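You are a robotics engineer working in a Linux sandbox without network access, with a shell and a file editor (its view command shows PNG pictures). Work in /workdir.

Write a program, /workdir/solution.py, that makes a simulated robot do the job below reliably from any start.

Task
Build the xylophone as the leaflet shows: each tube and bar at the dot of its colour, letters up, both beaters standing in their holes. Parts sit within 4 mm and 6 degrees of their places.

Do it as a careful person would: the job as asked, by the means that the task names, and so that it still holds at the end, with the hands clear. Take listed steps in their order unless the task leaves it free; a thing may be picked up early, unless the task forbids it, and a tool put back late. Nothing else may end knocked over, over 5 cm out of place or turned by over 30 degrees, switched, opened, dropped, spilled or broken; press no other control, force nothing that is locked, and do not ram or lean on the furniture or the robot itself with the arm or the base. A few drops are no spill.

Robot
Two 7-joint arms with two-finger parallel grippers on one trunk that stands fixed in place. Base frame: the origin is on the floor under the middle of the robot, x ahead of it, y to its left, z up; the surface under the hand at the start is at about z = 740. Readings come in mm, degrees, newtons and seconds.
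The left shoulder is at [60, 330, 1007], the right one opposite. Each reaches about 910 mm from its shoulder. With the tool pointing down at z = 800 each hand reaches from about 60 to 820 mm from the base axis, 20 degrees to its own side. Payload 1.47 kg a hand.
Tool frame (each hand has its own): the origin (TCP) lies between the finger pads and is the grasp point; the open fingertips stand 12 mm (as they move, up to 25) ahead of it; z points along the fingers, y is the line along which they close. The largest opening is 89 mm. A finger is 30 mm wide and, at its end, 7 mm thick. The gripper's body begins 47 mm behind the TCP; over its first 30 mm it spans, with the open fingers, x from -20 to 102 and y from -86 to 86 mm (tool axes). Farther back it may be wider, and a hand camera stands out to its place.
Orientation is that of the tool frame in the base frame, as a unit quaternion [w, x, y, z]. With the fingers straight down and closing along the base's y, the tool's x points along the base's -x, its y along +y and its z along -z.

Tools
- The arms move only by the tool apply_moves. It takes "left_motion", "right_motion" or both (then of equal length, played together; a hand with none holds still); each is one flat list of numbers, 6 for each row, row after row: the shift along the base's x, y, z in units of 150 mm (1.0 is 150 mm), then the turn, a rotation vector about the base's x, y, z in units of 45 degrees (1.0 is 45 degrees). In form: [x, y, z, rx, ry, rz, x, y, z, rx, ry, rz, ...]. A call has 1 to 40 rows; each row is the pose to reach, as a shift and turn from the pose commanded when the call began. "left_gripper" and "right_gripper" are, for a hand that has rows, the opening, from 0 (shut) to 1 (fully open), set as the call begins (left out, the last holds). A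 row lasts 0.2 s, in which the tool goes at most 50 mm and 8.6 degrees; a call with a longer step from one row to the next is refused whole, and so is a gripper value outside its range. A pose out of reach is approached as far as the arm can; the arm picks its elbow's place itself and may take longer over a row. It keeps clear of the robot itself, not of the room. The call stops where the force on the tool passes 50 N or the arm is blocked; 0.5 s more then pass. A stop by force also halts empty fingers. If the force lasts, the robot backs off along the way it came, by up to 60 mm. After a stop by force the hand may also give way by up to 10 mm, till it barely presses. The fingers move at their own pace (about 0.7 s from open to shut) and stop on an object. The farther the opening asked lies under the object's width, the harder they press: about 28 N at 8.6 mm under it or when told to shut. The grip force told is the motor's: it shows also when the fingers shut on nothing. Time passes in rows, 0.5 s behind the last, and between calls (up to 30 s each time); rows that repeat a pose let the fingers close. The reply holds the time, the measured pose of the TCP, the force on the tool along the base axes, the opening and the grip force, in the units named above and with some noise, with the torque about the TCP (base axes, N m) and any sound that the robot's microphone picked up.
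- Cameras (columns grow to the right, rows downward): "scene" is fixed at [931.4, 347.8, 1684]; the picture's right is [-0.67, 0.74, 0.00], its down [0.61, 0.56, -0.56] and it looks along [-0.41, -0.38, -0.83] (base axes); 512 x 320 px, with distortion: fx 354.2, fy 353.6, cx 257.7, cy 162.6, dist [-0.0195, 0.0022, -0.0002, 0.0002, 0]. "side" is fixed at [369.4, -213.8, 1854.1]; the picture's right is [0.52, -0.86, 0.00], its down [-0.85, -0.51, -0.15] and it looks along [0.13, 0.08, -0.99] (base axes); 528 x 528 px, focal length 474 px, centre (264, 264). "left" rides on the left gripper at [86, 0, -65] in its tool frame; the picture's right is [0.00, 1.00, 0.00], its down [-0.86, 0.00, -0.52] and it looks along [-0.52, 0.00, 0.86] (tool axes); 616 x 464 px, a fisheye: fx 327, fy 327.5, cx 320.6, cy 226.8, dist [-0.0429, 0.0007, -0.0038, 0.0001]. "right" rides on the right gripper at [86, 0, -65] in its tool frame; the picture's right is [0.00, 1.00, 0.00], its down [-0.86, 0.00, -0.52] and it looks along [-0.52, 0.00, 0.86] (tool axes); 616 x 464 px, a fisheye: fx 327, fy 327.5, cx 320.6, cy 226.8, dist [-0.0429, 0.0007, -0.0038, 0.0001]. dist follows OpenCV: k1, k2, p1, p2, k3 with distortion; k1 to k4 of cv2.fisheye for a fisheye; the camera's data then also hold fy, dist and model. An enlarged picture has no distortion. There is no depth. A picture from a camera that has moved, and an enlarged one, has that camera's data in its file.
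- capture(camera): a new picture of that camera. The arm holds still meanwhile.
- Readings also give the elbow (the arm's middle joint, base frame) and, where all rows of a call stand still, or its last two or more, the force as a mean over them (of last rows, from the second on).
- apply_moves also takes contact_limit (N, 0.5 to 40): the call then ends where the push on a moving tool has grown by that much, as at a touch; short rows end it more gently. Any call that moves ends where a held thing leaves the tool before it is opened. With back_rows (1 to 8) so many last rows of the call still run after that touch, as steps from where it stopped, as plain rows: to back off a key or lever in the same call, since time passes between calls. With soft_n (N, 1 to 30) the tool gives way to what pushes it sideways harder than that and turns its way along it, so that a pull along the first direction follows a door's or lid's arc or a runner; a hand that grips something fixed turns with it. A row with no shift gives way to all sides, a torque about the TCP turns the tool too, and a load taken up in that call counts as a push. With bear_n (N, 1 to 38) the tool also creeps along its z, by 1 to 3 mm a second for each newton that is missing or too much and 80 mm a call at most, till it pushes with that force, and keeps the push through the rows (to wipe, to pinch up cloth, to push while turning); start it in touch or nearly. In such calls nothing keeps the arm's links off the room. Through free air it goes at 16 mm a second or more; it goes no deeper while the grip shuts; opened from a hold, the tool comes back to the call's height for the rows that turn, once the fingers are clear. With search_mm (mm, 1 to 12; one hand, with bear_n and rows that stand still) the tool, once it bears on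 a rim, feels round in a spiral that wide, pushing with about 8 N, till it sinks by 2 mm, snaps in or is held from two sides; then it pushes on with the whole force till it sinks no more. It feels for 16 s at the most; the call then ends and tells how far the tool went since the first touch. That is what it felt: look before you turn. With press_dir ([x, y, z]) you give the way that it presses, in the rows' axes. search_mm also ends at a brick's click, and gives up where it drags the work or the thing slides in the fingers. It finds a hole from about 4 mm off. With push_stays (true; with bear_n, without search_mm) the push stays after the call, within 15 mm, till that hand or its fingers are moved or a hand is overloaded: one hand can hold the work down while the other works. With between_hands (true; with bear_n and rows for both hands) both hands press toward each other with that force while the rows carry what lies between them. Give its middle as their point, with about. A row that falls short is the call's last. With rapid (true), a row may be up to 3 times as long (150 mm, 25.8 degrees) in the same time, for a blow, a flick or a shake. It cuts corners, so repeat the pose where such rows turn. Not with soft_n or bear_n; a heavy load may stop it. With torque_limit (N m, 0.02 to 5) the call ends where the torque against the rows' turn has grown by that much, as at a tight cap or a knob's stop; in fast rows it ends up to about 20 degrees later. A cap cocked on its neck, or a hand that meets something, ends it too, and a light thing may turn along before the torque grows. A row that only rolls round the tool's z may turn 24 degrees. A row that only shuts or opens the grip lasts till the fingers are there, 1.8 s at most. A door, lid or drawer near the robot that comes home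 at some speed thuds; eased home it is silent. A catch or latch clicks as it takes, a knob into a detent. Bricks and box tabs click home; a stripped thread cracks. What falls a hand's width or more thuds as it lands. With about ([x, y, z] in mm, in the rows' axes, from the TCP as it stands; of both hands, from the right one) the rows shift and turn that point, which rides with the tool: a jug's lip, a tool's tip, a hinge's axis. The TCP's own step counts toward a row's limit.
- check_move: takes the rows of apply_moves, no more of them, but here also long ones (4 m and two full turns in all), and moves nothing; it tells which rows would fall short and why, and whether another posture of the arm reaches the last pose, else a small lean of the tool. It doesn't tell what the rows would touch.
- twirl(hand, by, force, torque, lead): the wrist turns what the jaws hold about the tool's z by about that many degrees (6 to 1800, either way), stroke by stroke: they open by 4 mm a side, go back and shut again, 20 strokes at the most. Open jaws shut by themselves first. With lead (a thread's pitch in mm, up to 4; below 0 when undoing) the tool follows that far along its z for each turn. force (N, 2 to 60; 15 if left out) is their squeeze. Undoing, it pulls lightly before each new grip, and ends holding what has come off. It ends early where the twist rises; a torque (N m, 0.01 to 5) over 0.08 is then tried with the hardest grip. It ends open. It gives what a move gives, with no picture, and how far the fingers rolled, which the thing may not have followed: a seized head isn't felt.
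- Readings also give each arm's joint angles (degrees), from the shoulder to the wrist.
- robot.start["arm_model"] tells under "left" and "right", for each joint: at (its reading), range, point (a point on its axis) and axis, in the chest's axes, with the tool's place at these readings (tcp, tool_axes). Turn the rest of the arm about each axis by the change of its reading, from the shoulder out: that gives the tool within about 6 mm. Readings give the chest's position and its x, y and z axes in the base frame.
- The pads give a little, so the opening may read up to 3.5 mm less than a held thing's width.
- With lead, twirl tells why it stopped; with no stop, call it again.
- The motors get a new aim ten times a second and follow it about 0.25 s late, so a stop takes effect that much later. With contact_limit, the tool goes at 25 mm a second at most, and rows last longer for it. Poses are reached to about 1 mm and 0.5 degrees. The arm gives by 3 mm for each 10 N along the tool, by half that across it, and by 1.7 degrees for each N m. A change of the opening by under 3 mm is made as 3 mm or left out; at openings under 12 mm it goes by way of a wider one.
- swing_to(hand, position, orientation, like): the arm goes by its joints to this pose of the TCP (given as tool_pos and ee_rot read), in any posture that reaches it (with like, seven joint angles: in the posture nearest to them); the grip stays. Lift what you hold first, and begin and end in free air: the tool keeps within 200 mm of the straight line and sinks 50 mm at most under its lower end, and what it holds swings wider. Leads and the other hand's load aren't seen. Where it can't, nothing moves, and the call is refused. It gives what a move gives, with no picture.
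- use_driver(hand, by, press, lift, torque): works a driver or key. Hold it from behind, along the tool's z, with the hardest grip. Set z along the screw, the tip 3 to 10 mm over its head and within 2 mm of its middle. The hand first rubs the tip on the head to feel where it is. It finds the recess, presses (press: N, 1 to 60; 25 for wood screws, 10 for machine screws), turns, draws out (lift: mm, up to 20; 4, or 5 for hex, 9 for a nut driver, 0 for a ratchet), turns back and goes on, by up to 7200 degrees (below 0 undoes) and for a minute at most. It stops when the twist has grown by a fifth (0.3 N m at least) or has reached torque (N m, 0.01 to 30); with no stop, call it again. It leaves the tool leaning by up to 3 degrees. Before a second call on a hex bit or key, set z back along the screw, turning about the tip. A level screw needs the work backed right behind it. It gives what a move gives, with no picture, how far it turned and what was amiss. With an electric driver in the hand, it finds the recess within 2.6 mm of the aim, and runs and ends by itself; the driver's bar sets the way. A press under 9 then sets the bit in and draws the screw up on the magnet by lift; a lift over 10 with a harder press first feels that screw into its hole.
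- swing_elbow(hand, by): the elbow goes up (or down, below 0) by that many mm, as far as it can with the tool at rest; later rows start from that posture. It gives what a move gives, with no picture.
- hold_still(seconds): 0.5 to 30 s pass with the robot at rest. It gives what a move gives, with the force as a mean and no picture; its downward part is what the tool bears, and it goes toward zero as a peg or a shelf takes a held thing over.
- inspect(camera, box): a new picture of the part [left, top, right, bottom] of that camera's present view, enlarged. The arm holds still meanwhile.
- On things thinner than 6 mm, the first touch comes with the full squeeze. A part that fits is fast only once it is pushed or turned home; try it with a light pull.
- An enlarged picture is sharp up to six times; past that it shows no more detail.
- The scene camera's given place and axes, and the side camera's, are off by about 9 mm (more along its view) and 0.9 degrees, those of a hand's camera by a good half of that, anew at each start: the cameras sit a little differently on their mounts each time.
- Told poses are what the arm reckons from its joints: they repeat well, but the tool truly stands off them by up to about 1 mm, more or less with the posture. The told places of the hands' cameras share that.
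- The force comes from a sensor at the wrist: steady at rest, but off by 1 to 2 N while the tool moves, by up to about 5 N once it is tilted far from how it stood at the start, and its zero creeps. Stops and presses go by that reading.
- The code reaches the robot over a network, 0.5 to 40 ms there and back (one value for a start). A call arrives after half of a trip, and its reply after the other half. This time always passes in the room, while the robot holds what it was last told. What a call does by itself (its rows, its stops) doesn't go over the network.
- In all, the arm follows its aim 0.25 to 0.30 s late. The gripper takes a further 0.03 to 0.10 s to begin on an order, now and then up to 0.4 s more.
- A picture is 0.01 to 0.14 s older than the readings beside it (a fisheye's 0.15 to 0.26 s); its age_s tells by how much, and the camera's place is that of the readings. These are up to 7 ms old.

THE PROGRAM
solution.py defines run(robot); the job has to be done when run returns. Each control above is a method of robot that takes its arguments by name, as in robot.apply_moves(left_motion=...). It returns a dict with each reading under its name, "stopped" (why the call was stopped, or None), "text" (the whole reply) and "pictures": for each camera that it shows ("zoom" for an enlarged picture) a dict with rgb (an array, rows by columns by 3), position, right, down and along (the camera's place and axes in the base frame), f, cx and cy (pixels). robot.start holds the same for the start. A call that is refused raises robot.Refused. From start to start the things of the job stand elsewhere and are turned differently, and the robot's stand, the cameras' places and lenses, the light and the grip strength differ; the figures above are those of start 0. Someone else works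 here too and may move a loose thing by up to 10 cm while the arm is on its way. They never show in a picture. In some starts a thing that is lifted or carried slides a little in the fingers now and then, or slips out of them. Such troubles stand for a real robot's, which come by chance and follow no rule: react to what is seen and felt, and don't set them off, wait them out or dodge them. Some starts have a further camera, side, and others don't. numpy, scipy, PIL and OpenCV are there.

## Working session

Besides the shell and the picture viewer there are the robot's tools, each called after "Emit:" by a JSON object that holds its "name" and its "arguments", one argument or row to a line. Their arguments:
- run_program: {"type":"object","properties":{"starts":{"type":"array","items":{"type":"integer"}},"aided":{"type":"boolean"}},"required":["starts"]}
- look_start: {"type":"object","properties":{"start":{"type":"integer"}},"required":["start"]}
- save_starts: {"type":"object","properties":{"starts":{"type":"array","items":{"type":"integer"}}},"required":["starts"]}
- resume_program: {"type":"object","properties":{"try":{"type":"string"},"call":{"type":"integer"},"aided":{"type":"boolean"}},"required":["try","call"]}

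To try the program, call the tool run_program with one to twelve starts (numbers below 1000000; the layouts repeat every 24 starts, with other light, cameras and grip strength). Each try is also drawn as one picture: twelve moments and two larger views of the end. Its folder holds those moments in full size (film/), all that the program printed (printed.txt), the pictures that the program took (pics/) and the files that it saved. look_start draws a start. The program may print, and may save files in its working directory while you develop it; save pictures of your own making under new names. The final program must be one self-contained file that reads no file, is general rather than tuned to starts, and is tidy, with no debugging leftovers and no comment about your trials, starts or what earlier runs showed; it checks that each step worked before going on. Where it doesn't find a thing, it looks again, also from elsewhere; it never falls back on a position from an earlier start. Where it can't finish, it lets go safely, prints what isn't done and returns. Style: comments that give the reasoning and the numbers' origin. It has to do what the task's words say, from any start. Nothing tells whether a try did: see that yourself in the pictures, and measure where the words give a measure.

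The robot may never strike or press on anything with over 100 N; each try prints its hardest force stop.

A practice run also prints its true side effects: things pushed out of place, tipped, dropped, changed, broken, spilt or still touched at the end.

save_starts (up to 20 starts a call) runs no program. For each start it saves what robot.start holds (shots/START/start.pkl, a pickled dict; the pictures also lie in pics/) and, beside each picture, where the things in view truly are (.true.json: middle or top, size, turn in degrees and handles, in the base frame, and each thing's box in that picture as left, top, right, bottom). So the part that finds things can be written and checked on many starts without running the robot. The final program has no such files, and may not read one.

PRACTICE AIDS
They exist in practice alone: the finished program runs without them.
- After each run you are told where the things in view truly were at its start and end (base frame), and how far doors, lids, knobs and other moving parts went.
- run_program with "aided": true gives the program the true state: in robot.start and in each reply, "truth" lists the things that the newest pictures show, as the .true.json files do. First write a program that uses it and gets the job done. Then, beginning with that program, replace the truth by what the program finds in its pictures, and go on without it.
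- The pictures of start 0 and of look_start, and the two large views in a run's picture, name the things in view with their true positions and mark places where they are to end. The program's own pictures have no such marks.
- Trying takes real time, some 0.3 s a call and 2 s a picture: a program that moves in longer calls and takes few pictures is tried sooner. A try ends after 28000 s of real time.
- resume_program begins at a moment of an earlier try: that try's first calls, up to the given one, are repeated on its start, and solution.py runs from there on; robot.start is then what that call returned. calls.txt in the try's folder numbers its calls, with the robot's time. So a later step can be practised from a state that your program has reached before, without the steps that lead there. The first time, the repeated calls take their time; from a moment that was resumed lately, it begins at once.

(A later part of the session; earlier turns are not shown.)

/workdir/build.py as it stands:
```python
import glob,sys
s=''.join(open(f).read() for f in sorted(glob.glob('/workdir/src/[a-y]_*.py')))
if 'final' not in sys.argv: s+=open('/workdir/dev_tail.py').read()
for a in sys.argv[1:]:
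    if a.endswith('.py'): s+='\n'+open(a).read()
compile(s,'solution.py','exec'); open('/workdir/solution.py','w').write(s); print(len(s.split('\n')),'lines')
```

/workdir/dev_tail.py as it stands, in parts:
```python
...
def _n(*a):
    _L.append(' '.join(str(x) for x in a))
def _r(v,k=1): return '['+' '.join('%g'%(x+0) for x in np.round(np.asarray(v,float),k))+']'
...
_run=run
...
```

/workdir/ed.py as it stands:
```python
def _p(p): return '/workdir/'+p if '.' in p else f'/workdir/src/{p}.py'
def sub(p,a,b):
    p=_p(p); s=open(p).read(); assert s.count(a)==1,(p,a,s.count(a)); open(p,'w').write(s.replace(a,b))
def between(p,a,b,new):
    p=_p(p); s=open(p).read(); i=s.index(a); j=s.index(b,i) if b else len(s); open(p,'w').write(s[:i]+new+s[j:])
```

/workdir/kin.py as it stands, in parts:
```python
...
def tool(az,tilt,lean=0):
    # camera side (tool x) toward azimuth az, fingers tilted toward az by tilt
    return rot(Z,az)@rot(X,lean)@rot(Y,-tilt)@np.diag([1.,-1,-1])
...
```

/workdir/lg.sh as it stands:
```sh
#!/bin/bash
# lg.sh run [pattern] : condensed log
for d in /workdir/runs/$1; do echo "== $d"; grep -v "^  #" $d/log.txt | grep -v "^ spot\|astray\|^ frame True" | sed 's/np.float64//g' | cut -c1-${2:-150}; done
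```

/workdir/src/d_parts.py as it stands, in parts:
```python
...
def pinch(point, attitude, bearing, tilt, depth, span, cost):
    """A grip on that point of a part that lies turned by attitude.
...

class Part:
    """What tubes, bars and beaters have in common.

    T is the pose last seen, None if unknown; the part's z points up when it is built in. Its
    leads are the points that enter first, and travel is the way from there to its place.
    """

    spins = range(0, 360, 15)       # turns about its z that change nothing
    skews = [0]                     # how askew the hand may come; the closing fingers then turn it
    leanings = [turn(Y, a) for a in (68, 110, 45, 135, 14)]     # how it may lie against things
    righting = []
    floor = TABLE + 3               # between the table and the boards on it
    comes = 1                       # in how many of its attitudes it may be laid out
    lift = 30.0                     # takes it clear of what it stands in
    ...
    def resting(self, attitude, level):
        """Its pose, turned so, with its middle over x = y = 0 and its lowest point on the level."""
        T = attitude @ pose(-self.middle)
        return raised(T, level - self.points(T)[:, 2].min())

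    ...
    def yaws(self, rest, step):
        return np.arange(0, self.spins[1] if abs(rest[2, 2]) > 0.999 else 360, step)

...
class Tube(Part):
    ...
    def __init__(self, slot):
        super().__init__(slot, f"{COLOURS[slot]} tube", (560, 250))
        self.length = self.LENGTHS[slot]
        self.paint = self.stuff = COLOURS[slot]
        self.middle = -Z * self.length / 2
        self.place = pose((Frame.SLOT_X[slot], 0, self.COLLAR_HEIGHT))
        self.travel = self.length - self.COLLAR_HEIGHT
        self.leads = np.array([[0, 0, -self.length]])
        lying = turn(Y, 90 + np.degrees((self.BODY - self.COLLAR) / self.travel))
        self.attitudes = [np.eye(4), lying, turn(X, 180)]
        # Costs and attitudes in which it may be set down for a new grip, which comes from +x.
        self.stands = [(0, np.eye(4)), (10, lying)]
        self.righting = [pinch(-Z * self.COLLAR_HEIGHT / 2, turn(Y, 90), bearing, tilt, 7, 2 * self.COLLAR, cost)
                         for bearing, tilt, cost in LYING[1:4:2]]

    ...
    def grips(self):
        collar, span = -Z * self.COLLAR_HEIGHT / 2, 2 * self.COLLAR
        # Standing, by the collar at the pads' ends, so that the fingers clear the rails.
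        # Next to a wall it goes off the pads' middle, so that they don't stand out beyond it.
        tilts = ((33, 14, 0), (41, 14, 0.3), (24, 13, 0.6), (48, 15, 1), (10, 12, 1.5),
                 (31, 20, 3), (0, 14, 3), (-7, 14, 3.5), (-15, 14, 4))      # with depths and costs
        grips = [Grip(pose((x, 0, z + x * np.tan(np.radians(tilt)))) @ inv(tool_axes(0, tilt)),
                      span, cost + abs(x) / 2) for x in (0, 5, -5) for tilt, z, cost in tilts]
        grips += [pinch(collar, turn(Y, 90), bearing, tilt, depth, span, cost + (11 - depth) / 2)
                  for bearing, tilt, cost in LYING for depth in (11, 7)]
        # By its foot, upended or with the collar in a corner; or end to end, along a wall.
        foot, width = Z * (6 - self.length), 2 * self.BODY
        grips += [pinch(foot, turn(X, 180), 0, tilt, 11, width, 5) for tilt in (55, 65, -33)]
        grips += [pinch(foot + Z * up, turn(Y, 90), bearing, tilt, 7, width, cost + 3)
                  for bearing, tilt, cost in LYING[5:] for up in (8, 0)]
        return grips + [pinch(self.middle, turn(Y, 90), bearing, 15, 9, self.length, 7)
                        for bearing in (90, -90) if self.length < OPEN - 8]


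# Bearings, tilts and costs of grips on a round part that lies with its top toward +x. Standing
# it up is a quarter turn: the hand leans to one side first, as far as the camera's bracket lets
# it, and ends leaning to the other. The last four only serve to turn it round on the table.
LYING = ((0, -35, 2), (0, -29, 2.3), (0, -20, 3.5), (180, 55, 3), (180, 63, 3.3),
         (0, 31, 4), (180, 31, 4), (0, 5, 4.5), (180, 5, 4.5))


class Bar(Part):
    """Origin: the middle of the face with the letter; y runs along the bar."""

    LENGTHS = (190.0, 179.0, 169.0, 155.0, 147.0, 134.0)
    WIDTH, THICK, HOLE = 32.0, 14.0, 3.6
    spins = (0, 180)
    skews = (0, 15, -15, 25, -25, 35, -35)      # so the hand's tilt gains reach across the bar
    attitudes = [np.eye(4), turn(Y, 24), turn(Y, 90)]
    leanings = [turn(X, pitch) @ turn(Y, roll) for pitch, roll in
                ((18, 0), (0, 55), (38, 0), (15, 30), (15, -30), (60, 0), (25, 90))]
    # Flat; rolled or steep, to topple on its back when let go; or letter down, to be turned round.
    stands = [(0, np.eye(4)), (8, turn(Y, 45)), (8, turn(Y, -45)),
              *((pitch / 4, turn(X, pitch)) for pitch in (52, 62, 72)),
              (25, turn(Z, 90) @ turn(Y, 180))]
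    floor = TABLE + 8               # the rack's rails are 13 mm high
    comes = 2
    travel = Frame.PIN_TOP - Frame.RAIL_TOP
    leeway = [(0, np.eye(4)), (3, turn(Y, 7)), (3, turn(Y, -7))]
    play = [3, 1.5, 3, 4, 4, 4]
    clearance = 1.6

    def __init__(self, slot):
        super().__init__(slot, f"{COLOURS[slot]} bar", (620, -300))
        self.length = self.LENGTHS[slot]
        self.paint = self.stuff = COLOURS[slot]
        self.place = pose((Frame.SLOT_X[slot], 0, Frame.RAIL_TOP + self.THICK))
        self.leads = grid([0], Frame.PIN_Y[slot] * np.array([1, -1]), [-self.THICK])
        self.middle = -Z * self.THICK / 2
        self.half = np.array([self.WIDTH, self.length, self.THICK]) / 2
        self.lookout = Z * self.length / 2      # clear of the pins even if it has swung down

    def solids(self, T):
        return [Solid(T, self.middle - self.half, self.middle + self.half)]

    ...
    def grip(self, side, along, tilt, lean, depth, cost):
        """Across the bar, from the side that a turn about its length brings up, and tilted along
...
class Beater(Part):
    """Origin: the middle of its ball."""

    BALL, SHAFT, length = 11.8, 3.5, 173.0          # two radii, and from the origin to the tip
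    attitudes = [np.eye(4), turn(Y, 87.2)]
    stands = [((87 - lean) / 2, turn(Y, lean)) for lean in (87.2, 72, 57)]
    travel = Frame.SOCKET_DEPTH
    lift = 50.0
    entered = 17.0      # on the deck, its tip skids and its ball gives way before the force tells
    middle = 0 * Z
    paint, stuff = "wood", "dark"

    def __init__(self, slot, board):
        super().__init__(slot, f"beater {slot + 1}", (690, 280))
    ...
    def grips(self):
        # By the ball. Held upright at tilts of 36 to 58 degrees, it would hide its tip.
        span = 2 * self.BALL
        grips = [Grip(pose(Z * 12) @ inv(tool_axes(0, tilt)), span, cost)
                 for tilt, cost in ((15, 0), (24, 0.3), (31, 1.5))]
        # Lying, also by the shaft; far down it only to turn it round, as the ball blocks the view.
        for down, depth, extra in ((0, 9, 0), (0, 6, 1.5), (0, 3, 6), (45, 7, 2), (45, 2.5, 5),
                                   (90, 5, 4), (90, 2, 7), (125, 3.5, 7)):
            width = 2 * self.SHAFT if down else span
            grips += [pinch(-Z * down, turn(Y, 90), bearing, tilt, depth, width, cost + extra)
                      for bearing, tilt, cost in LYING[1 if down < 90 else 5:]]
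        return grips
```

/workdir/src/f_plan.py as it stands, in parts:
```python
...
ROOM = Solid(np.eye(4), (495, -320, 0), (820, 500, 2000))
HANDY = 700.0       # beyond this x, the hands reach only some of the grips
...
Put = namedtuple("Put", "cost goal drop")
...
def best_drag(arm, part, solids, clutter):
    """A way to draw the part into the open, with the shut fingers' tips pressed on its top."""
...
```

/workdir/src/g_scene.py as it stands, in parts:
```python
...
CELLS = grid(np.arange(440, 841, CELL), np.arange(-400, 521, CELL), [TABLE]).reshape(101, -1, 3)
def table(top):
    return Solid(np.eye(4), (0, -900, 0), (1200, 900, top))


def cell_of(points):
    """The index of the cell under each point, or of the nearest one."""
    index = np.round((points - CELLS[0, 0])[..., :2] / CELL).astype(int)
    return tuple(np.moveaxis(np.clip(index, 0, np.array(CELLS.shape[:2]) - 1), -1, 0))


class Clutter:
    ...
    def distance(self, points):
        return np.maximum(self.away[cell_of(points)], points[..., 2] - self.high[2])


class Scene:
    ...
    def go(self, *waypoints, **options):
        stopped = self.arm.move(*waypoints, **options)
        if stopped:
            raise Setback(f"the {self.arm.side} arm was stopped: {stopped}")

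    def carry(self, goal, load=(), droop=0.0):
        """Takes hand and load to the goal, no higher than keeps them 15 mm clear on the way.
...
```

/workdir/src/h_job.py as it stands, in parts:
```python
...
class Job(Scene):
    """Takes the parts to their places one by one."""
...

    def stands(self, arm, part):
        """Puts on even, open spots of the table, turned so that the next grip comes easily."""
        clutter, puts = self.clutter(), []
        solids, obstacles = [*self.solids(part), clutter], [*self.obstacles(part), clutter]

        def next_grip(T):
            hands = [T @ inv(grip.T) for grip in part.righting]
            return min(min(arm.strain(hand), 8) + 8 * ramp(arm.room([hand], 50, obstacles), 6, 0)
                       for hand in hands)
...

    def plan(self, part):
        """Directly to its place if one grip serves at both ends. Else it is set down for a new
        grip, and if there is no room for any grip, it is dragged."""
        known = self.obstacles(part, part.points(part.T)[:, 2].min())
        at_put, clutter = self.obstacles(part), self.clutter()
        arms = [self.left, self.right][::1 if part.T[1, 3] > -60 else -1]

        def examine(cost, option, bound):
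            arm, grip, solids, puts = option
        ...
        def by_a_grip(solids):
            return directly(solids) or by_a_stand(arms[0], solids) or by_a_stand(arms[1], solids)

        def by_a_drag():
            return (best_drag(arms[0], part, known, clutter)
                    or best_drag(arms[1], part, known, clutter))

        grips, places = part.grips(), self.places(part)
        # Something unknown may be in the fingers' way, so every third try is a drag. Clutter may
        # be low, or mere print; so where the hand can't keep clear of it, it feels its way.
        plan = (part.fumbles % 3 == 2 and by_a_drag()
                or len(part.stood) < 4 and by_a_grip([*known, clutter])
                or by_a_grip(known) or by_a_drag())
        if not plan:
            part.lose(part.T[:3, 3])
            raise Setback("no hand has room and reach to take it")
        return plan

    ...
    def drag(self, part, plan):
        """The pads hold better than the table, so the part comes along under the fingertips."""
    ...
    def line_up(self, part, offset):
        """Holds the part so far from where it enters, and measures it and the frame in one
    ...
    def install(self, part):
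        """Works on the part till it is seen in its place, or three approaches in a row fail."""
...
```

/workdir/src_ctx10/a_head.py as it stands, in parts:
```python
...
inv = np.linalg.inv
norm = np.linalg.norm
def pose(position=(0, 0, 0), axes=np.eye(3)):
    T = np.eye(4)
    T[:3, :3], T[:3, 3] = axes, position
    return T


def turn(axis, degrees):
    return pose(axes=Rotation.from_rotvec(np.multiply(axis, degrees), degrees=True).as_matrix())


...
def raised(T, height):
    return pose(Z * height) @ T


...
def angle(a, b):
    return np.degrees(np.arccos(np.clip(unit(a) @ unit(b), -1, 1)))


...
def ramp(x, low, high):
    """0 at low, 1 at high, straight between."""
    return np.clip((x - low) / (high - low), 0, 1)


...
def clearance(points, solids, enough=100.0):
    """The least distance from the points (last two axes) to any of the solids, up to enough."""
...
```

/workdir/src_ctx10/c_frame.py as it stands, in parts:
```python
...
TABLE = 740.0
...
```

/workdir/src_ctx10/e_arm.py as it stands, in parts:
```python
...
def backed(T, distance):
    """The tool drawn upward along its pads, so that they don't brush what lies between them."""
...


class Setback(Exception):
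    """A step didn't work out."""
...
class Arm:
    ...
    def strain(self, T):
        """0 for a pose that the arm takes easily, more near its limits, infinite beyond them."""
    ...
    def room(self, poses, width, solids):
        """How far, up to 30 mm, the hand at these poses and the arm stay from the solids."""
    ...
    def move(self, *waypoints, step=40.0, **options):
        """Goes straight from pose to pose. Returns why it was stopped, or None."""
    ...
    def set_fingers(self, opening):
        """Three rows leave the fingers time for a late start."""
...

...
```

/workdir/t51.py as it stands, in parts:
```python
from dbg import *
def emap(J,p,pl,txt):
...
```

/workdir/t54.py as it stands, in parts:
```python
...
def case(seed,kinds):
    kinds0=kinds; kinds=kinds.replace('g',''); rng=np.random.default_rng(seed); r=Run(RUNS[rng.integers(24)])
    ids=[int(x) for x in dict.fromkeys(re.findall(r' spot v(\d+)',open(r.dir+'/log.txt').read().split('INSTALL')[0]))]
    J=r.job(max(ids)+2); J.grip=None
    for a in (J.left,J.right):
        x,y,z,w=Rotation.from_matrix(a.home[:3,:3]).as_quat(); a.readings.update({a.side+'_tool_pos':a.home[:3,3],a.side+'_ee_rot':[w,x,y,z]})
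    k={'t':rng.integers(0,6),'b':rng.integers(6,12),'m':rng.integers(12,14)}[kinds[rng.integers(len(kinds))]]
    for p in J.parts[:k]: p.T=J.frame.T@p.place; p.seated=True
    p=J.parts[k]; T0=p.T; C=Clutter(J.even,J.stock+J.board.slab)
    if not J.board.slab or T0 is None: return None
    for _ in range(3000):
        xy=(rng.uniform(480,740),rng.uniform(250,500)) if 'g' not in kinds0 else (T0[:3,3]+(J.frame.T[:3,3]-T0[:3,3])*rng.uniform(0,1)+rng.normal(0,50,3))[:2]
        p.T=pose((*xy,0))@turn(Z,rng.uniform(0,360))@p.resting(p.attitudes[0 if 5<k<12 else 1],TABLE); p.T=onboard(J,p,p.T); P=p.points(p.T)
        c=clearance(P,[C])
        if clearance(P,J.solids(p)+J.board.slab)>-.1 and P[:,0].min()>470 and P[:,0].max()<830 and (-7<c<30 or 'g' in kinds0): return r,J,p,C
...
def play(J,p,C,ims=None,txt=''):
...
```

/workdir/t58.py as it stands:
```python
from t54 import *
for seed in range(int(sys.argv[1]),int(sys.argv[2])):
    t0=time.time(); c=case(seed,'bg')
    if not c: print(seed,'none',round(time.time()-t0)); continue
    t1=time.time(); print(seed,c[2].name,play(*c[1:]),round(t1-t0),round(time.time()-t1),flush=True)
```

```bash
cd /workdir; export OMP_NUM_THREADS=1; cp src_ctx10/d_parts.py src/d_parts.py; python3 - <<'E'
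from ed import *
# parts
between('d_parts','# Bearings, tilts and costs of grips on a round part','class Bar(Part):','')
sub('d_parts','''class Part:
''','''# Bearings, tilts and costs of grips on a round part that lies with its top toward +x. Standing
# it up is a quarter turn: the hand leans to one side first, as far as the camera's bracket lets
# it, and ends leaning to the other. The last four only serve to turn it round on the table.
LYING = ((0, -35, 2), (0, -29, 2.3), (0, -20, 3.5), (180, 55, 3), (180, 63, 3.3),
         (0, 31, 4), (180, 31, 4), (0, 5, 4.5), (180, 5, 4.5))


def lying_grips(point, ways, depth, span, extra=0):
    return [pinch(point, turn(Y, 90), bearing, tilt, depth, span, cost + extra)
            for bearing, tilt, cost in ways]


class Part:
''')
sub('d_parts','''    leads are the points that enter first, and travel is the way from there to its place.
''','''    leads are the points that enter first, and travel is the way from there to its place. Its
    stands are the costs and attitudes in which it may be set down for a new grip. The last of
    them is the wrong way up, and from there one of its righting grips has to follow.
''')
sub('d_parts','''        # Costs and attitudes in which it may be set down for a new grip, which comes from +x.
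        self.stands = [(0, np.eye(4)), (10, lying)]
''','''        self.stands = [(0, np.eye(4)), (10, lying)]
        self.righting = lying_grips(-Z * self.COLLAR_HEIGHT / 2, LYING[1:4:2], 7, 2 * self.COLLAR)
''')
sub('d_parts','''        grips += [pinch(collar, turn(Y, 90), bearing, tilt, depth, span, cost + (11 - depth) / 2)
                  for bearing, tilt, cost in LYING for depth in (11, 7)]
''','''        grips += lying_grips(collar, LYING, 11, span) + lying_grips(collar, LYING, 7, span, 2)
''')
sub('d_parts','''        grips += [pinch(foot + Z * up, turn(Y, 90), bearing, tilt, 7, width, cost + 3)
                  for bearing, tilt, cost in LYING[5:] for up in (8, 0)]
''','''        for up in (8, 0):
            grips += lying_grips(foot + Z * up, LYING[5:], 7, width, 3)
''')
sub('d_parts','''              (25, turn(Z, 90) @ turn(Y, 180))]''','''              (25, turn(Y, 180))]''')
sub('d_parts','''        self.lookout = Z * self.length / 2      # clear of the pins even if it has swung down
''','''        self.lookout = Z * self.length / 2      # clear of the pins even if it has swung down
        steep = self.grip(180, 20 - self.length / 2, 56, 0, 11, 1)
        self.righting = [steep._replace(T=steep.T @ turn(Z, spin)) for spin in self.spins]
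''')
sub('d_parts','for lean in (87.2, 72, 57)]','for lean in (57, 72, 87.2)]')
sub('d_parts','''        self.leads = np.array([[0, 0, -self.length]])
        # Its tip hardly''','''        self.leads = np.array([[0, 0, -self.length]])
        self.righting = lying_grips(self.middle, LYING[1:4:2], 3, 2 * self.BALL)
        # Its tip hardly''')
sub('d_parts','''            grips += [pinch(-Z * down, turn(Y, 90), bearing, tilt, depth, width, cost + extra)
                      for bearing, tilt, cost in LYING[1 if down < 90 else 5:]]
''','''            grips += lying_grips(-Z * down, LYING[1 if down < 90 else 5:], depth, width, extra)
''')
between('h_job','    def stands(self, arm, part):','    def plan(self, part):','''    def open_spots(self, here, part, solids):
        """Yields the costs and places of ten even, open spots of the table that lie apart."""
        costs = (6 * ramp(self.even, 30, 12) + norm(CELLS - here, axis=2) / 150
                 + 6 * ramp(clearance(CELLS[:, :, None] + Z * 20, solids, 130), 130, 30))
        costs[(ROOM.distance(CELLS) > -20) | (CELLS[..., 0] > HANDY)] = np.inf
        for spot in part.stood:
            costs += 6 * (norm(CELLS - spot, axis=2) < 70)
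        for _ in range(10):
            best = np.unravel_index(costs.argmin(), costs.shape)
            yield costs[best], CELLS[best] * [1, 1, 0]
            costs[norm(CELLS - CELLS[best], axis=2) < 70] = np.inf

    def stands(self, arm, part):
        """Puts on the table, turned so that the next grip comes easily."""
        clutter, puts = self.clutter(), []
        solids, obstacles = [*self.solids(part), clutter], [*self.obstacles(part), clutter]
        rests = [(cost, part.resting(attitude, TABLE + 5)) for cost, attitude in part.stands]
        upset = rests[-1][1]

        def righting_cost(T):
            return min(min(arm.strain(hand), 8) + 8 * ramp(arm.room([hand], 50, obstacles), 6, 0)
                       for hand in (T @ inv(grip.T) for grip in part.righting))

        here = arm.tool[:3, 3] if part.T is None else part.T[:3, 3]
        for (least, spot), (cost, rest) in itertools.product(self.open_spots(here, part, solids),
                                                             rests):
            for yaw in part.yaws(rest, 30):
                placed = pose(spot) @ turn(Z, yaw)
                points = part.points(placed @ rest)
                free = clearance(points, solids)
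                if free > 12 and ROOM.distance(points).max() < 0:
                    ends_upset = angle(rest[:3, 2], upset[:3, 2]) < 35
                    later = righting_cost(placed @ upset) if ends_upset else 0
                    rough = 6 * ramp(self.even[cell_of(points)], 12, 0).mean()
                    cramped = 4 * ramp(free, 60, 12)
                    puts.append(Put(least + cost + later + rough + cramped, placed @ rest, 14))
        return puts

''')
between('h_job','''        def by_a_drag():''','''        if not plan:''','''        def warily(plan):
            """Clutter may be low, or mere print; so it is kept clear of only if there is a way."""
            exposed = plan and plan.arm.room([plan.tool], plan.opening, [clutter]) < 2
            return exposed and len(part.stood) < 4 and by_a_grip([*known, clutter]) or plan

        def by_a_drag():
            return (best_drag(arms[0], part, known, clutter)
                    or best_drag(arms[1], part, known, clutter))

        grips, places = part.grips(), self.places(part)
        # Something unknown may be in the fingers' way, so every third try is a drag.
        plan = part.fumbles % 3 == 2 and by_a_drag() or warily(by_a_grip(known)) or by_a_drag()
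''')
E
python3 build.py; python3 - <<'E'
from ed import *
sub('t54.py',"@p.resting(p.attitudes[0 if 5<k<12 else 1],TABLE); p.T=","@p.resting(turn(Y,180) if 'u' in kinds0 else p.attitudes[0 if 5<k<12 else 1],TABLE); p.T=")
sub('t54.py',"kinds.replace('g','')","kinds.replace('g','').replace('u','')")
sub('t58.py',"case(seed,'bg')","case(seed,sys.argv[3])")
E
mkdir -p old && for f in lib.py dbg.py t51.py t54.py t58.py; do sed 's#/workdir/src/#/workdir/src_ctx10/#' $f > old/$f; done; cp tools.py kin.py old/ ; sed -i 's/C=Clutter(J.even,J.stock+J.board.slab)/C=table(0)/' old/t54.py
(timeout 560 python3 old/t58.py 3001 3041 bgu > o1.txt 2>&1 &) ; timeout 560 python3 t58.py 3001 3041 bgu > o2.txt 2>&1; paste o1.txt o2.txt
```

```text
2242 lines
3001 yellow bar SP 0 2	3001 yellow bar SP 0 3
3002 red bar SP 0 8	3002 red bar SP 0 8
3003 red bar SP 0 3	3003 red bar SP 0 3
3004 orange bar DSP 0 4	3004 orange bar DSP 0 5
3005 purple bar SP 0 3	3005 purple bar SP 0 4
3006 orange bar SSP 0 8	3006 orange bar SSP 0 9
3007 red bar SP 0 3	3007 red bar SP 0 3
3008 red bar SP 0 2	3008 red bar SP 0 2
3009 green bar SP 0 3	3009 green bar SP 0 3
3010 green bar DSSP 0 8	3010 green bar DSSP 0 10
3011 blue bar SP 0 5	3011 blue bar SP 0 5
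3012 red bar SP 0 2	3012 red bar SP 0 3
3013 green bar SP 0 3	3013 green bar SP 0 4
3014 yellow bar SSP 0 4	3014 yellow bar SP 0 3
3015 yellow bar SSP 0 5	3015 yellow bar SSP 0 6
3016 purple bar SP 0 2	3016 purple bar SP 0 3
3017 green bar SP 0 2	3017 green bar SP 0 3
3018 orange bar SP 0 2	3018 orange bar SP 0 3
3019 green bar SP 0 3	3019 green bar SP 0 4
3020 purple bar SP 0 6	3020 purple bar SP 0 6
3021 blue bar SP 0 3	3021 blue bar SP 0 3
3022 blue bar SP 0 2	3022 blue bar SP 0 2
3023 yellow bar SP 0 2	3023 yellow bar SP 0 3
3024 purple bar SP 0 2	3024 purple bar SP 0 3
3025 green bar SP 0 3	3025 green bar SP 0 3
3026 red bar DDDDSSP 0 19	3026 red bar DDDDSSP 0 21
3027 purple bar SP 0 3	3027 purple bar SP 0 3
3028 blue bar SP 0 2	3028 blue bar SP 0 3
3029 orange bar SP 0 6	3029 orange bar SP 0 6
3030 purple bar SP 0 3	3030 purple bar SP 0 3
3031 yellow bar DSP 0 6	3031 yellow bar DSP 0 7
3032 green bar SP 0 3	3032 green bar SP 0 3
3033 green bar SSP 0 4	3033 green bar SSP 0 5
3034 green bar SP 0 3	3034 green bar SP 0 4
3035 yellow bar SP 0 2	3035 yellow bar SP 0 3
3036 yellow bar SSP 0 4	3036 yellow bar SSP 0 6
3037 purple bar SP 0 2	3037 purple bar SP 0 2
3038 purple bar SP 0 3	3038 purple bar SP 0 4
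3039 blue bar SP 0 2	3039 blue bar SP 0 2
3040 yellow bar SP 0 2	3040 yellow bar SP 0 2
```

```bash
cd /workdir; export OMP_NUM_THREADS=1; cat > t57.py <<'E'
from t54 import *
r=Run('027_start140')
for i in (20,28,36,40):
    J=r.job(i); p=J.tubes[0]; p.T=r.V[i+1]['parts'][0][0]; C=J.clutter(); T=p.T
    a=play(J,p,C); J=r.job(i); p=J.tubes[0]; p.T=T; p.fumbles=2; pl=J.plan(p); print(i,a,pl.drag.round())
E
python3 t57.py; (timeout 500 python3 t54.py 1000 m 60 > o1.txt 2>&1; timeout 200 python3 t54.py 1000 mg 40 >> o1.txt 2>&1 ) & timeout 500 python3 t54.py 100 tg 100 > o2.txt 2>&1; wait; cat o1.txt o2.txt; cat x1.py x2.py x3.py
```

```text
20 SP [ -3. -48.   0.]
28 p [ 31. -84.   0.]
36 p [ 29. -85.   0.]
40 p [ 15. -89.   0.]

Counter({'P': 34, 'SP': 26}) 60 1.4333333333333333
1011 DD!; 1030 DSSp; 
Counter({'P': 23, 'SP': 12, 'DD!': 1, 'DP': 1, 'SSP': 1, 'DSSp': 1, 'DSP': 1}) 40 1.55
113 SDSDP; 126 DDDDDSP; 164 DDDDDDDD; 185 SSSSSsDD; 187 DDSP; 188 DDSP; 195 SDSDP; 196 DDDSP; 
Counter({'P': 42, 'SP': 39, 'DSP': 3, 'SSP': 3, 'SDSDP': 2, 'p': 2, 'DDSP': 2, 'sP': 1, 'DDDDDSP': 1, 'DP': 1, 'DDDDDDDD': 1, 'DDP': 1, 'SSSSSsDD': 1, 'DDDSP': 1}) 100 1.93
def DEV(robot):
    inject(0.25, int(abs(robot.start['left_tool_pos'][0])*10), 1)
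    _run(robot)
def DEV(robot):
    rng=np.random.default_rng(int(abs(robot.start['left_tool_pos'][0])*10)); line_up=Job.line_up; done=set()
    def lu(s,part,offset):
        if part in s.tubes and part.name not in done and rng.random()<0.5:
            done.add(part.name)
            put=s.choose_put(part,s.places(part))
            s.hover(part,put,s.frame.T[:3,:3]@(Z*(part.travel+rng.uniform(35,60))+[rng.uniform(10,40),rng.uniform(-30,30),0]))
            s.arm.move(pose((rng.normal(0,20),rng.normal(0,20),0))@s.arm.tool@turn(Y,rng.normal(0,8)),opening=s.arm.width+10,step=12); s.arm.set_fingers(0)
            _n('INJECT at',_r(s.arm.tool[:3,3],0)); raise Setback('injected drop')
        return line_up(s,part,offset)
    Job.line_up=lu; install=Job.install
    def ins(s,part):
        if part not in s.tubes: raise Setback('tubes only')
        install(s,part)
    Job.install=ins
    _run(robot)
def DEV(robot):
    """drops bars and beaters early in the carry, as real slips do; tubes are left out"""
    rng=np.random.default_rng(int(abs(robot.start['left_tool_pos'][0])*10)+1); go=Scene.go; carry=Scene.carry; state={'on':False}; done=set(); cur=[None]
    install=Job.install
    def ins(s,part):
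        cur[0]=part; install(s,part)
    Job.install=ins
    def carry2(s,goal,load=(),*a):
        p=cur[0]; state['on']=bool(load) and p.name not in done and rng.random()<(0.8 if p in s.beaters else 0.3)
        if load: done.add(p.name)
        carry(s,goal,load,*a)
    def go2(s,*w,**k):
        if not state['on']: return go(s,*w,**k)
        state['on']=False; i=int(rng.integers(1,9)); go(s,*w[:i],**k); s.arm.move(*w[i:i+3],opening=s.arm.width+10,**k); s.arm.set_fingers(0)
        _n('INJECT at',_r(s.arm.tool[:3,3],0)); raise Setback('injected drop')
    Scene.carry=carry2; Scene.go=go2
    CAP[:]=[1000,600]
    _run(robot)
```

Emit:
{"name": "run_program", "arguments": {
  "starts": [140]
}}

```text
start 140: the program ran to its end; ended at 665 s after 377 calls; force stops 0; side effects: none; picture: runs/028_start140/film.png
truly, at the start (base frame, mm): xylophone frame middle [580.0, -123.0, 810.0], turned 81.0 degrees; red resonator middle [605.0, 279.0, 783.0], turned -24.0 degrees; red bar middle [631.0, -430.0, 760.0], turned 180.0 degrees; orange resonator middle [544.0, 146.0, 783.0], turned -91.0 degrees; orange bar middle [805.0, -430.0, 760.0], turned 180.0 degrees; yellow resonator middle [684.0, 143.0, 779.0], turned -91.0 degrees; yellow bar middle [515.0, -430.0, 760.0], turned 180.0 degrees; green resonator middle [616.0, 224.0, 774.0], turned -91.0 degrees; green bar middle [689.0, -430.0, 760.0], turned 180.0 degrees; blue resonator middle [546.0, 226.0, 771.0], turned -91.0 degrees; blue bar middle [573.0, -430.0, 760.0], turned 180.0 degrees; purple resonator middle [749.0, 46.0, 761.0], turned -44.0 degrees; purple bar middle [747.0, -430.0, 760.0], turned 180.0 degrees; xylophone beater middle [757.0, 223.0, 838.0], turned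 -91.0 degrees; xylophone beater middle [754.0, 142.0, 838.0], turned -91.0 degrees
truly, at the end (base frame, mm): xylophone frame middle [580.0, -123.0, 810.0], turned 81.0 degrees; red resonator middle [560.0, -259.0, 809.0], turned -80.0 degrees; red bar middle [560.0, -259.0, 865.0], turned -98.0 degrees; orange resonator middle [566.0, -215.0, 814.0], turned 143.0 degrees; orange bar middle [567.0, -214.0, 865.0], turned 82.0 degrees; yellow resonator middle [574.0, -169.0, 818.0], turned -99.0 degrees; yellow bar middle [574.0, -168.0, 865.0], turned -99.0 degrees; green resonator middle [581.0, -124.0, 823.0], turned -98.0 degrees; green bar middle [581.0, -123.0, 865.0], turned -99.0 degrees; blue resonator middle [587.0, -78.0, 826.0], turned -114.0 degrees; blue bar middle [587.0, -78.0, 865.0], turned -99.0 degrees; purple resonator middle [594.0, -33.0, 830.0], turned -52.0 degrees; purple bar middle [595.0, -32.0, 865.0], turned -99.0 degrees; xylophone beater middle [639.0, 16.0, 883.0], turned -100.0 degrees; xylophone beater middle [567.0, 27.0, 882.0], turned -100.0 degrees; recorder middle joint middle [517.0, 455.0, 760.0], turned -90.0 degrees
The xylophone is built.
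```

```bash
cd /workdir; ./lg.sh 028_start140 150 | sed -n 1,30p
```

```text
== /workdir/runs/028_start140
CAL right [-1 1.18 11.09 -0.05 0.27 0.17] frame [580.7 -124 838] 81.5
CAL left [2.56 -2.87 1.41 0.47 -0.23 0.02] frame [580.1 -123.5 838] 81.6
BOARD ('[755.2 182.3]', (-1.1), 1.0, 92)
INSTALL red tube call 61 cpu 24
 close v17 0.85 [605 279 826] 
 PICK 2.5 l az45 tilt41 lean-0 open 49 direct
 grip v18 0.95/95 best0.95 [-0.7 0.2 0.1 0.1 -0.1 0.1] 
 grip v19 0.95/95 best0.95 [0.3 0 -0.2 0.1 -0.1 0] 
 peck in az-8 tilt41 lean0
 let go [559 -260 858] tilt 0
 CHECK v20 red tube 1.0 [-0.1 0.5 0.3 0.1 -0.6 0] 
INSTALL orange tube call 82 cpu 37
 close v21 1.0 [544 145 821] 
 PICK 2.8 l az45 tilt33 lean-0 open 49 direct
 grip v22 0.96/83 best0.96 [-0.2 -0.2 0 0 -0.2 0] 
 grip v23 0.90/83 best0.90 [0 0 0 0 0 0] 
 peck in az-83 tilt33 lean0
 let go [566 -214 857] tilt 0
 CHECK v24 orange tube 1.0 [-0.2 -0.6 0.4 0.1 -0.5 0] 
INSTALL yellow tube call 102 cpu 46
 close v25 1.0 [684 142 814] 
 PICK 2.0 l az-75 tilt33 lean-0 open 49 direct
 grip v26 1.00/83 best1.00 [-1.9 0 0.6 -0.2 1.2 -0.1] 
 grip v27 0.92/80 best0.92 [0 0 0 0 0 0] 
 peck in az-83 tilt31 lean0
 let go [574 -168 855] tilt 0
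 CHECK v28 yellow tube 1.0 [0.6 0 0.8 0.3 -0.3 0] 
INSTALL green tube call 122 cpu 48
 close v29 1.0 [616 224 802] 
```

```bash
cd /workdir; cat > x4.py <<'E'
def DEV(robot):
    """drops the first tubes next to the clutter"""
    rng=np.random.default_rng(int(abs(robot.start['left_tool_pos'][0])*10)+2); line_up=Job.line_up; done=set()
    def lu(s,part,offset):
        if part.name not in done:
            done.add(part.name); C=s.clutter(); ob=s.obstacles(part)
            for _ in range(3000):
                T=pose((rng.uniform(520,700),rng.uniform(280,480),0))@turn(Z,rng.uniform(0,360))@part.resting(turn(Y,rng.uniform(50,75)),TABLE+12)@turn(Z,rng.uniform(0,360))
                P=part.points(T); H=T@inv(s.grip.T)
                if 0<clearance(P,[C])<15 and clearance(P,ob)>5 and s.arm.strain(H)<3 and s.arm.room([H,raised(H,40)],50,ob+[C])>3:
                    s.carry(raised(H,60),part.solids(s.grip.T)); s.go(H); s.arm.set_fingers(s.arm.width+12); s.arm.move(backed(s.arm.tool,70)); s.arm.set_fingers(0)
                    _n('INJECT at',_r(T[:3,3],0)); raise Setback('injected drop')
            _n('no spot')
        return line_up(s,part,offset)
    Job.line_up=lu; install=Job.install
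    def ins(s,part):
        if part not in s.tubes[:3]: raise Setback('three tubes only')
        install(s,part)
    Job.install=ins
    _run(robot)
E
python3 build.py x4.py
```

```text
2263 lines
```

Emit:
{"name": "run_program", "arguments": {
  "starts": [20,22,0,15],
  "aided": true
}}

```text
start 20: the program ran to its end; ended at 1464 s after 348 calls; force stops 0; side effects: tube orange on the floor; picture: runs/029_start20/film.png
truly, at the start (base frame, mm): xylophone frame middle [580.0, -123.0, 810.0], turned 81.0 degrees; red resonator middle [605.0, 279.0, 783.0], turned -24.0 degrees; red bar middle [631.0, -430.0, 760.0], turned 180.0 degrees; orange resonator middle [544.0, 146.0, 783.0], turned -91.0 degrees; orange bar middle [805.0, -430.0, 760.0], turned 180.0 degrees; yellow resonator middle [684.0, 143.0, 779.0], turned -91.0 degrees; yellow bar middle [515.0, -430.0, 760.0], turned 180.0 degrees; green resonator middle [616.0, 224.0, 774.0], turned -91.0 degrees; green bar middle [689.0, -430.0, 760.0], turned 180.0 degrees; blue resonator middle [546.0, 226.0, 771.0], turned -91.0 degrees; blue bar middle [573.0, -430.0, 760.0], turned 180.0 degrees; purple resonator middle [749.0, 46.0, 761.0], turned -44.0 degrees; purple bar middle [747.0, -430.0, 760.0], turned 180.0 degrees; xylophone beater middle [757.0, 223.0, 838.0], turned -91.0 degrees; xylophone beater middle [754.0, 142.0, 838.0], turned -91.0 degrees; bar board middle [660.0, -430.0, 746.0], turned -90.0 degrees
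truly, at the end (base frame, mm): xylophone frame middle [580.0, -123.0, 810.0], turned 81.0 degrees; red resonator middle [561.0, -260.0, 809.0], turned -23.0 degrees; red bar middle [631.0, -430.0, 760.0], turned 180.0 degrees; orange resonator middle [430.0, 404.0, 15.0], turned 175.0 degrees; orange bar middle [805.0, -430.0, 760.0], turned 180.0 degrees; yellow resonator middle [571.0, 294.0, 755.0], turned -80.0 degrees; yellow bar middle [515.0, -430.0, 760.0], turned 180.0 degrees; green resonator middle [616.0, 224.0, 774.0], turned -91.0 degrees; green bar middle [689.0, -430.0, 760.0], turned 180.0 degrees; blue resonator middle [546.0, 226.0, 771.0], turned -91.0 degrees; blue bar middle [573.0, -430.0, 760.0], turned 180.0 degrees; purple resonator middle [749.0, 46.0, 761.0], turned -44.0 degrees; purple bar middle [747.0, -430.0, 760.0], turned 180.0 degrees; xylophone beater middle [757.0, 223.0, 838.0], turned -91.0 degrees; xylophone beater middle [754.0, 142.0, 837.0], turned -91.0 degrees; recorder foot joint middle [579.0, 380.0, 762.0], turned -90.0 degrees
red tube: injected drop
orange tube: injected drop
orange tube: it wasn't found
yellow tube: injected drop
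^
  File "solution.py", line 1421, in go
    stopped = self.arm.move(*waypoints, **options)
  File "solution.py", line 1181, in move
    stopped = self.play(path[i], path[i + 1:i + 23], **options)
  File "solution.py", line 1171, in play
    return self.call("apply_moves", **options)
           ~~~~~~~~~^^^^^^^^^^^^^^^^^^^^^^^^^^
  File "solution.py", line 2173, in g
    if after: after(self,r,*a,**k)
              ~~~~~^^^^^^^^^^^^^^^
  File "solution.py", line 2179, in _call
    if _calls[0]>CAP[0] or _time.process_time()>CAP[1]: raise RuntimeError('development cap')
                                                        ^^^^^^^^^^^^^^^^^^^^^^^^^^^^^^^^^^^^^
RuntimeError: development cap

start 22: the program ran to its end; ended at 657 s after 279 calls; force stops 0; side effects: none; picture: runs/029_start22/film.png
truly, at the start (base frame, mm): xylophone frame middle [539.0, -102.0, 810.0], turned -87.0 degrees; red resonator middle [715.0, 275.0, 783.0], turned 180.0 degrees; red bar middle [578.0, -409.0, 760.0], turned 176.0 degrees; orange resonator middle [516.0, 129.0, 783.0], turned -87.0 degrees; orange bar middle [751.0, -422.0, 760.0], turned 176.0 degrees; yellow resonator middle [686.0, 22.0, 774.0], turned -147.0 degrees; yellow bar middle [462.0, -401.0, 760.0], turned 176.0 degrees; green resonator middle [581.0, 213.0, 774.0], turned -87.0 degrees; green bar middle [628.0, -370.0, 759.0], turned -6.0 degrees; blue resonator middle [517.0, 266.0, 766.0], turned -107.0 degrees; blue bar middle [520.0, -405.0, 760.0], turned 176.0 degrees; purple resonator middle [586.0, 133.0, 766.0], turned -87.0 degrees; purple bar middle [693.0, -418.0, 760.0], turned 176.0 degrees; xylophone beater middle [722.0, 223.0, 838.0], turned -87.0 degrees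; xylophone beater middle [725.0, 141.0, 838.0], turned -87.0 degrees; tube board middle [613.0, 175.0, 762.0], turned -87.0 degrees
truly, at the end (base frame, mm): xylophone frame middle [539.0, -102.0, 810.0], turned -87.0 degrees; red resonator middle [531.0, 35.0, 809.0], turned -116.0 degrees; red bar middle [578.0, -409.0, 760.0], turned 176.0 degrees; orange resonator middle [533.0, -10.0, 814.0], turned 18.0 degrees; orange bar middle [751.0, -422.0, 760.0], turned 176.0 degrees; yellow resonator middle [537.0, -56.0, 818.0], turned 93.0 degrees; yellow bar middle [462.0, -401.0, 760.0], turned 176.0 degrees; green resonator middle [581.0, 213.0, 774.0], turned -87.0 degrees; green bar middle [628.0, -370.0, 759.0], turned -6.0 degrees; blue resonator middle [513.0, 267.0, 766.0], turned -97.0 degrees; blue bar middle [520.0, -405.0, 760.0], turned 176.0 degrees; purple resonator middle [586.0, 133.0, 766.0], turned -87.0 degrees; purple bar middle [693.0, -418.0, 760.0], turned 176.0 degrees; xylophone beater middle [722.0, 223.0, 838.0], turned -87.0 degrees; xylophone beater middle [725.0, 141.0, 837.0], turned -87.0 degrees; recorder middle joint middle [467.0, 455.0, 760.0], turned -90.0 degrees
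red tube: injected drop
orange tube: injected drop
yellow tube: injected drop
three tubes only
Not in place: green tube, blue tube, purple tube, red bar, orange bar, yellow bar, green bar, blue bar, purple bar, beater 1, beater 2

start 0: the program ran to its end; ended at 662 s after 255 calls; force stops 0; side effects: none; picture: runs/029_start0/film.png
truly, at the start (base frame, mm): xylophone frame middle [599.0, -98.0, 810.0], turned 172.0 degrees; red resonator middle [635.0, 275.0, 788.0], turned -90.0 degrees; red bar middle [564.0, -357.0, 760.0], turned 176.0 degrees; orange resonator middle [513.0, 97.0, 778.0], turned 161.0 degrees; orange bar middle [745.0, -377.0, 760.0], turned -180.0 degrees; yellow resonator middle [635.0, 195.0, 779.0], turned -90.0 degrees; yellow bar middle [455.0, -379.0, 760.0], turned -180.0 degrees; green resonator middle [588.0, 329.0, 769.0], turned -123.0 degrees; green bar middle [629.0, -378.0, 760.0], turned -180.0 degrees; blue resonator middle [495.0, 275.0, 771.0], turned -90.0 degrees; blue bar middle [513.0, -379.0, 760.0], turned -180.0 degrees; purple resonator middle [647.0, 112.0, 761.0], turned -58.0 degrees; purple bar middle [687.0, -377.0, 760.0], turned -180.0 degrees; xylophone beater middle [707.0, 276.0, 838.0], turned -90.0 degrees; xylophone beater middle [705.0, 195.0, 838.0], turned -90.0 degrees; tube board middle [595.0, 235.0, 762.0], turned -90.0 degrees
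truly, at the end (base frame, mm): xylophone frame middle [599.0, -98.0, 810.0], turned 172.0 degrees; red resonator middle [735.0, -116.0, 809.0], turned 56.0 degrees; red bar middle [564.0, -357.0, 760.0], turned 176.0 degrees; orange resonator middle [689.0, -110.0, 814.0], turned 93.0 degrees; orange bar middle [745.0, -377.0, 760.0], turned -180.0 degrees; yellow resonator middle [644.0, -103.0, 818.0], turned -176.0 degrees; yellow bar middle [455.0, -379.0, 760.0], turned -180.0 degrees; green resonator middle [589.0, 330.0, 769.0], turned -127.0 degrees; green bar middle [629.0, -378.0, 760.0], turned -180.0 degrees; blue resonator middle [495.0, 275.0, 771.0], turned -90.0 degrees; blue bar middle [513.0, -379.0, 760.0], turned -180.0 degrees; purple resonator middle [647.0, 112.0, 761.0], turned -58.0 degrees; purple bar middle [687.0, -377.0, 760.0], turned -180.0 degrees; xylophone beater middle [707.0, 276.0, 838.0], turned -90.0 degrees; xylophone beater middle [705.0, 195.0, 837.0], turned -90.0 degrees; recorder middle joint middle [468.0, 505.0, 760.0], turned -90.0 degrees
red tube: injected drop
red tube: the fingers met something on the way down
red tube: the fingers met something on the way down
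orange tube: injected drop
yellow tube: injected drop
three tubes only
Not in place: green tube, blue tube, purple tube, red bar, orange bar, yellow bar, green bar, blue bar, purple bar, beater 1, beater 2

start 15: the program ran to its end; ended at 510 s after 207 calls; force stops 0; side effects: none; picture: runs/029_start15/film.png
truly, at the start (base frame, mm): xylophone frame middle [639.0, -58.0, 810.0], turned 155.0 degrees; red resonator middle [713.0, 332.0, 783.0], turned -58.0 degrees; red bar middle [641.0, -309.0, 757.0], turned 0.0 degrees; orange resonator middle [545.0, 195.0, 783.0], turned -90.0 degrees; orange bar middle [816.0, -381.0, 760.0], turned 178.0 degrees; yellow resonator middle [586.0, 139.0, 774.0], turned -129.0 degrees; yellow bar middle [526.0, -372.0, 760.0], turned 178.0 degrees; green resonator middle [615.0, 275.0, 774.0], turned -90.0 degrees; green bar middle [700.0, -378.0, 760.0], turned 178.0 degrees; blue resonator middle [525.0, 331.0, 766.0], turned -115.0 degrees; blue bar middle [584.0, -374.0, 760.0], turned 178.0 degrees; purple resonator middle [615.0, 195.0, 766.0], turned -90.0 degrees; purple bar middle [758.0, -379.0, 760.0], turned 178.0 degrees; xylophone beater middle [757.0, 276.0, 838.0], turned -90.0 degrees; xylophone beater middle [755.0, 194.0, 838.0], turned -90.0 degrees; recorder head joint middle [580.0, 547.0, 763.0], turned -90.0 degrees
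truly, at the end (base frame, mm): xylophone frame middle [639.0, -58.0, 810.0], turned 155.0 degrees; red resonator middle [764.0, -116.0, 809.0], turned 20.0 degrees; red bar middle [641.0, -309.0, 757.0], turned 0.0 degrees; orange resonator middle [722.0, -97.0, 814.0], turned -116.0 degrees; orange bar middle [816.0, -381.0, 760.0], turned 178.0 degrees; yellow resonator middle [681.0, -78.0, 818.0], turned -40.0 degrees; yellow bar middle [526.0, -372.0, 760.0], turned 178.0 degrees; green resonator middle [615.0, 275.0, 774.0], turned -90.0 degrees; green bar middle [700.0, -378.0, 760.0], turned 178.0 degrees; blue resonator middle [525.0, 331.0, 766.0], turned -115.0 degrees; blue bar middle [584.0, -374.0, 760.0], turned 178.0 degrees; purple resonator middle [615.0, 195.0, 766.0], turned -90.0 degrees; purple bar middle [758.0, -379.0, 760.0], turned 178.0 degrees; xylophone beater middle [757.0, 276.0, 838.0], turned -90.0 degrees; xylophone beater middle [755.0, 195.0, 837.0], turned -90.0 degrees; recorder middle joint middle [518.0, 504.0, 760.0], turned -90.0 degrees
red tube: injected drop
orange tube: injected drop
yellow tube: injected drop
three tubes only
Not in place: green tube, blue tube, purple tube, red bar, orange bar, yellow bar, green bar, blue bar, purple bar, beater 1, beater 2
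```

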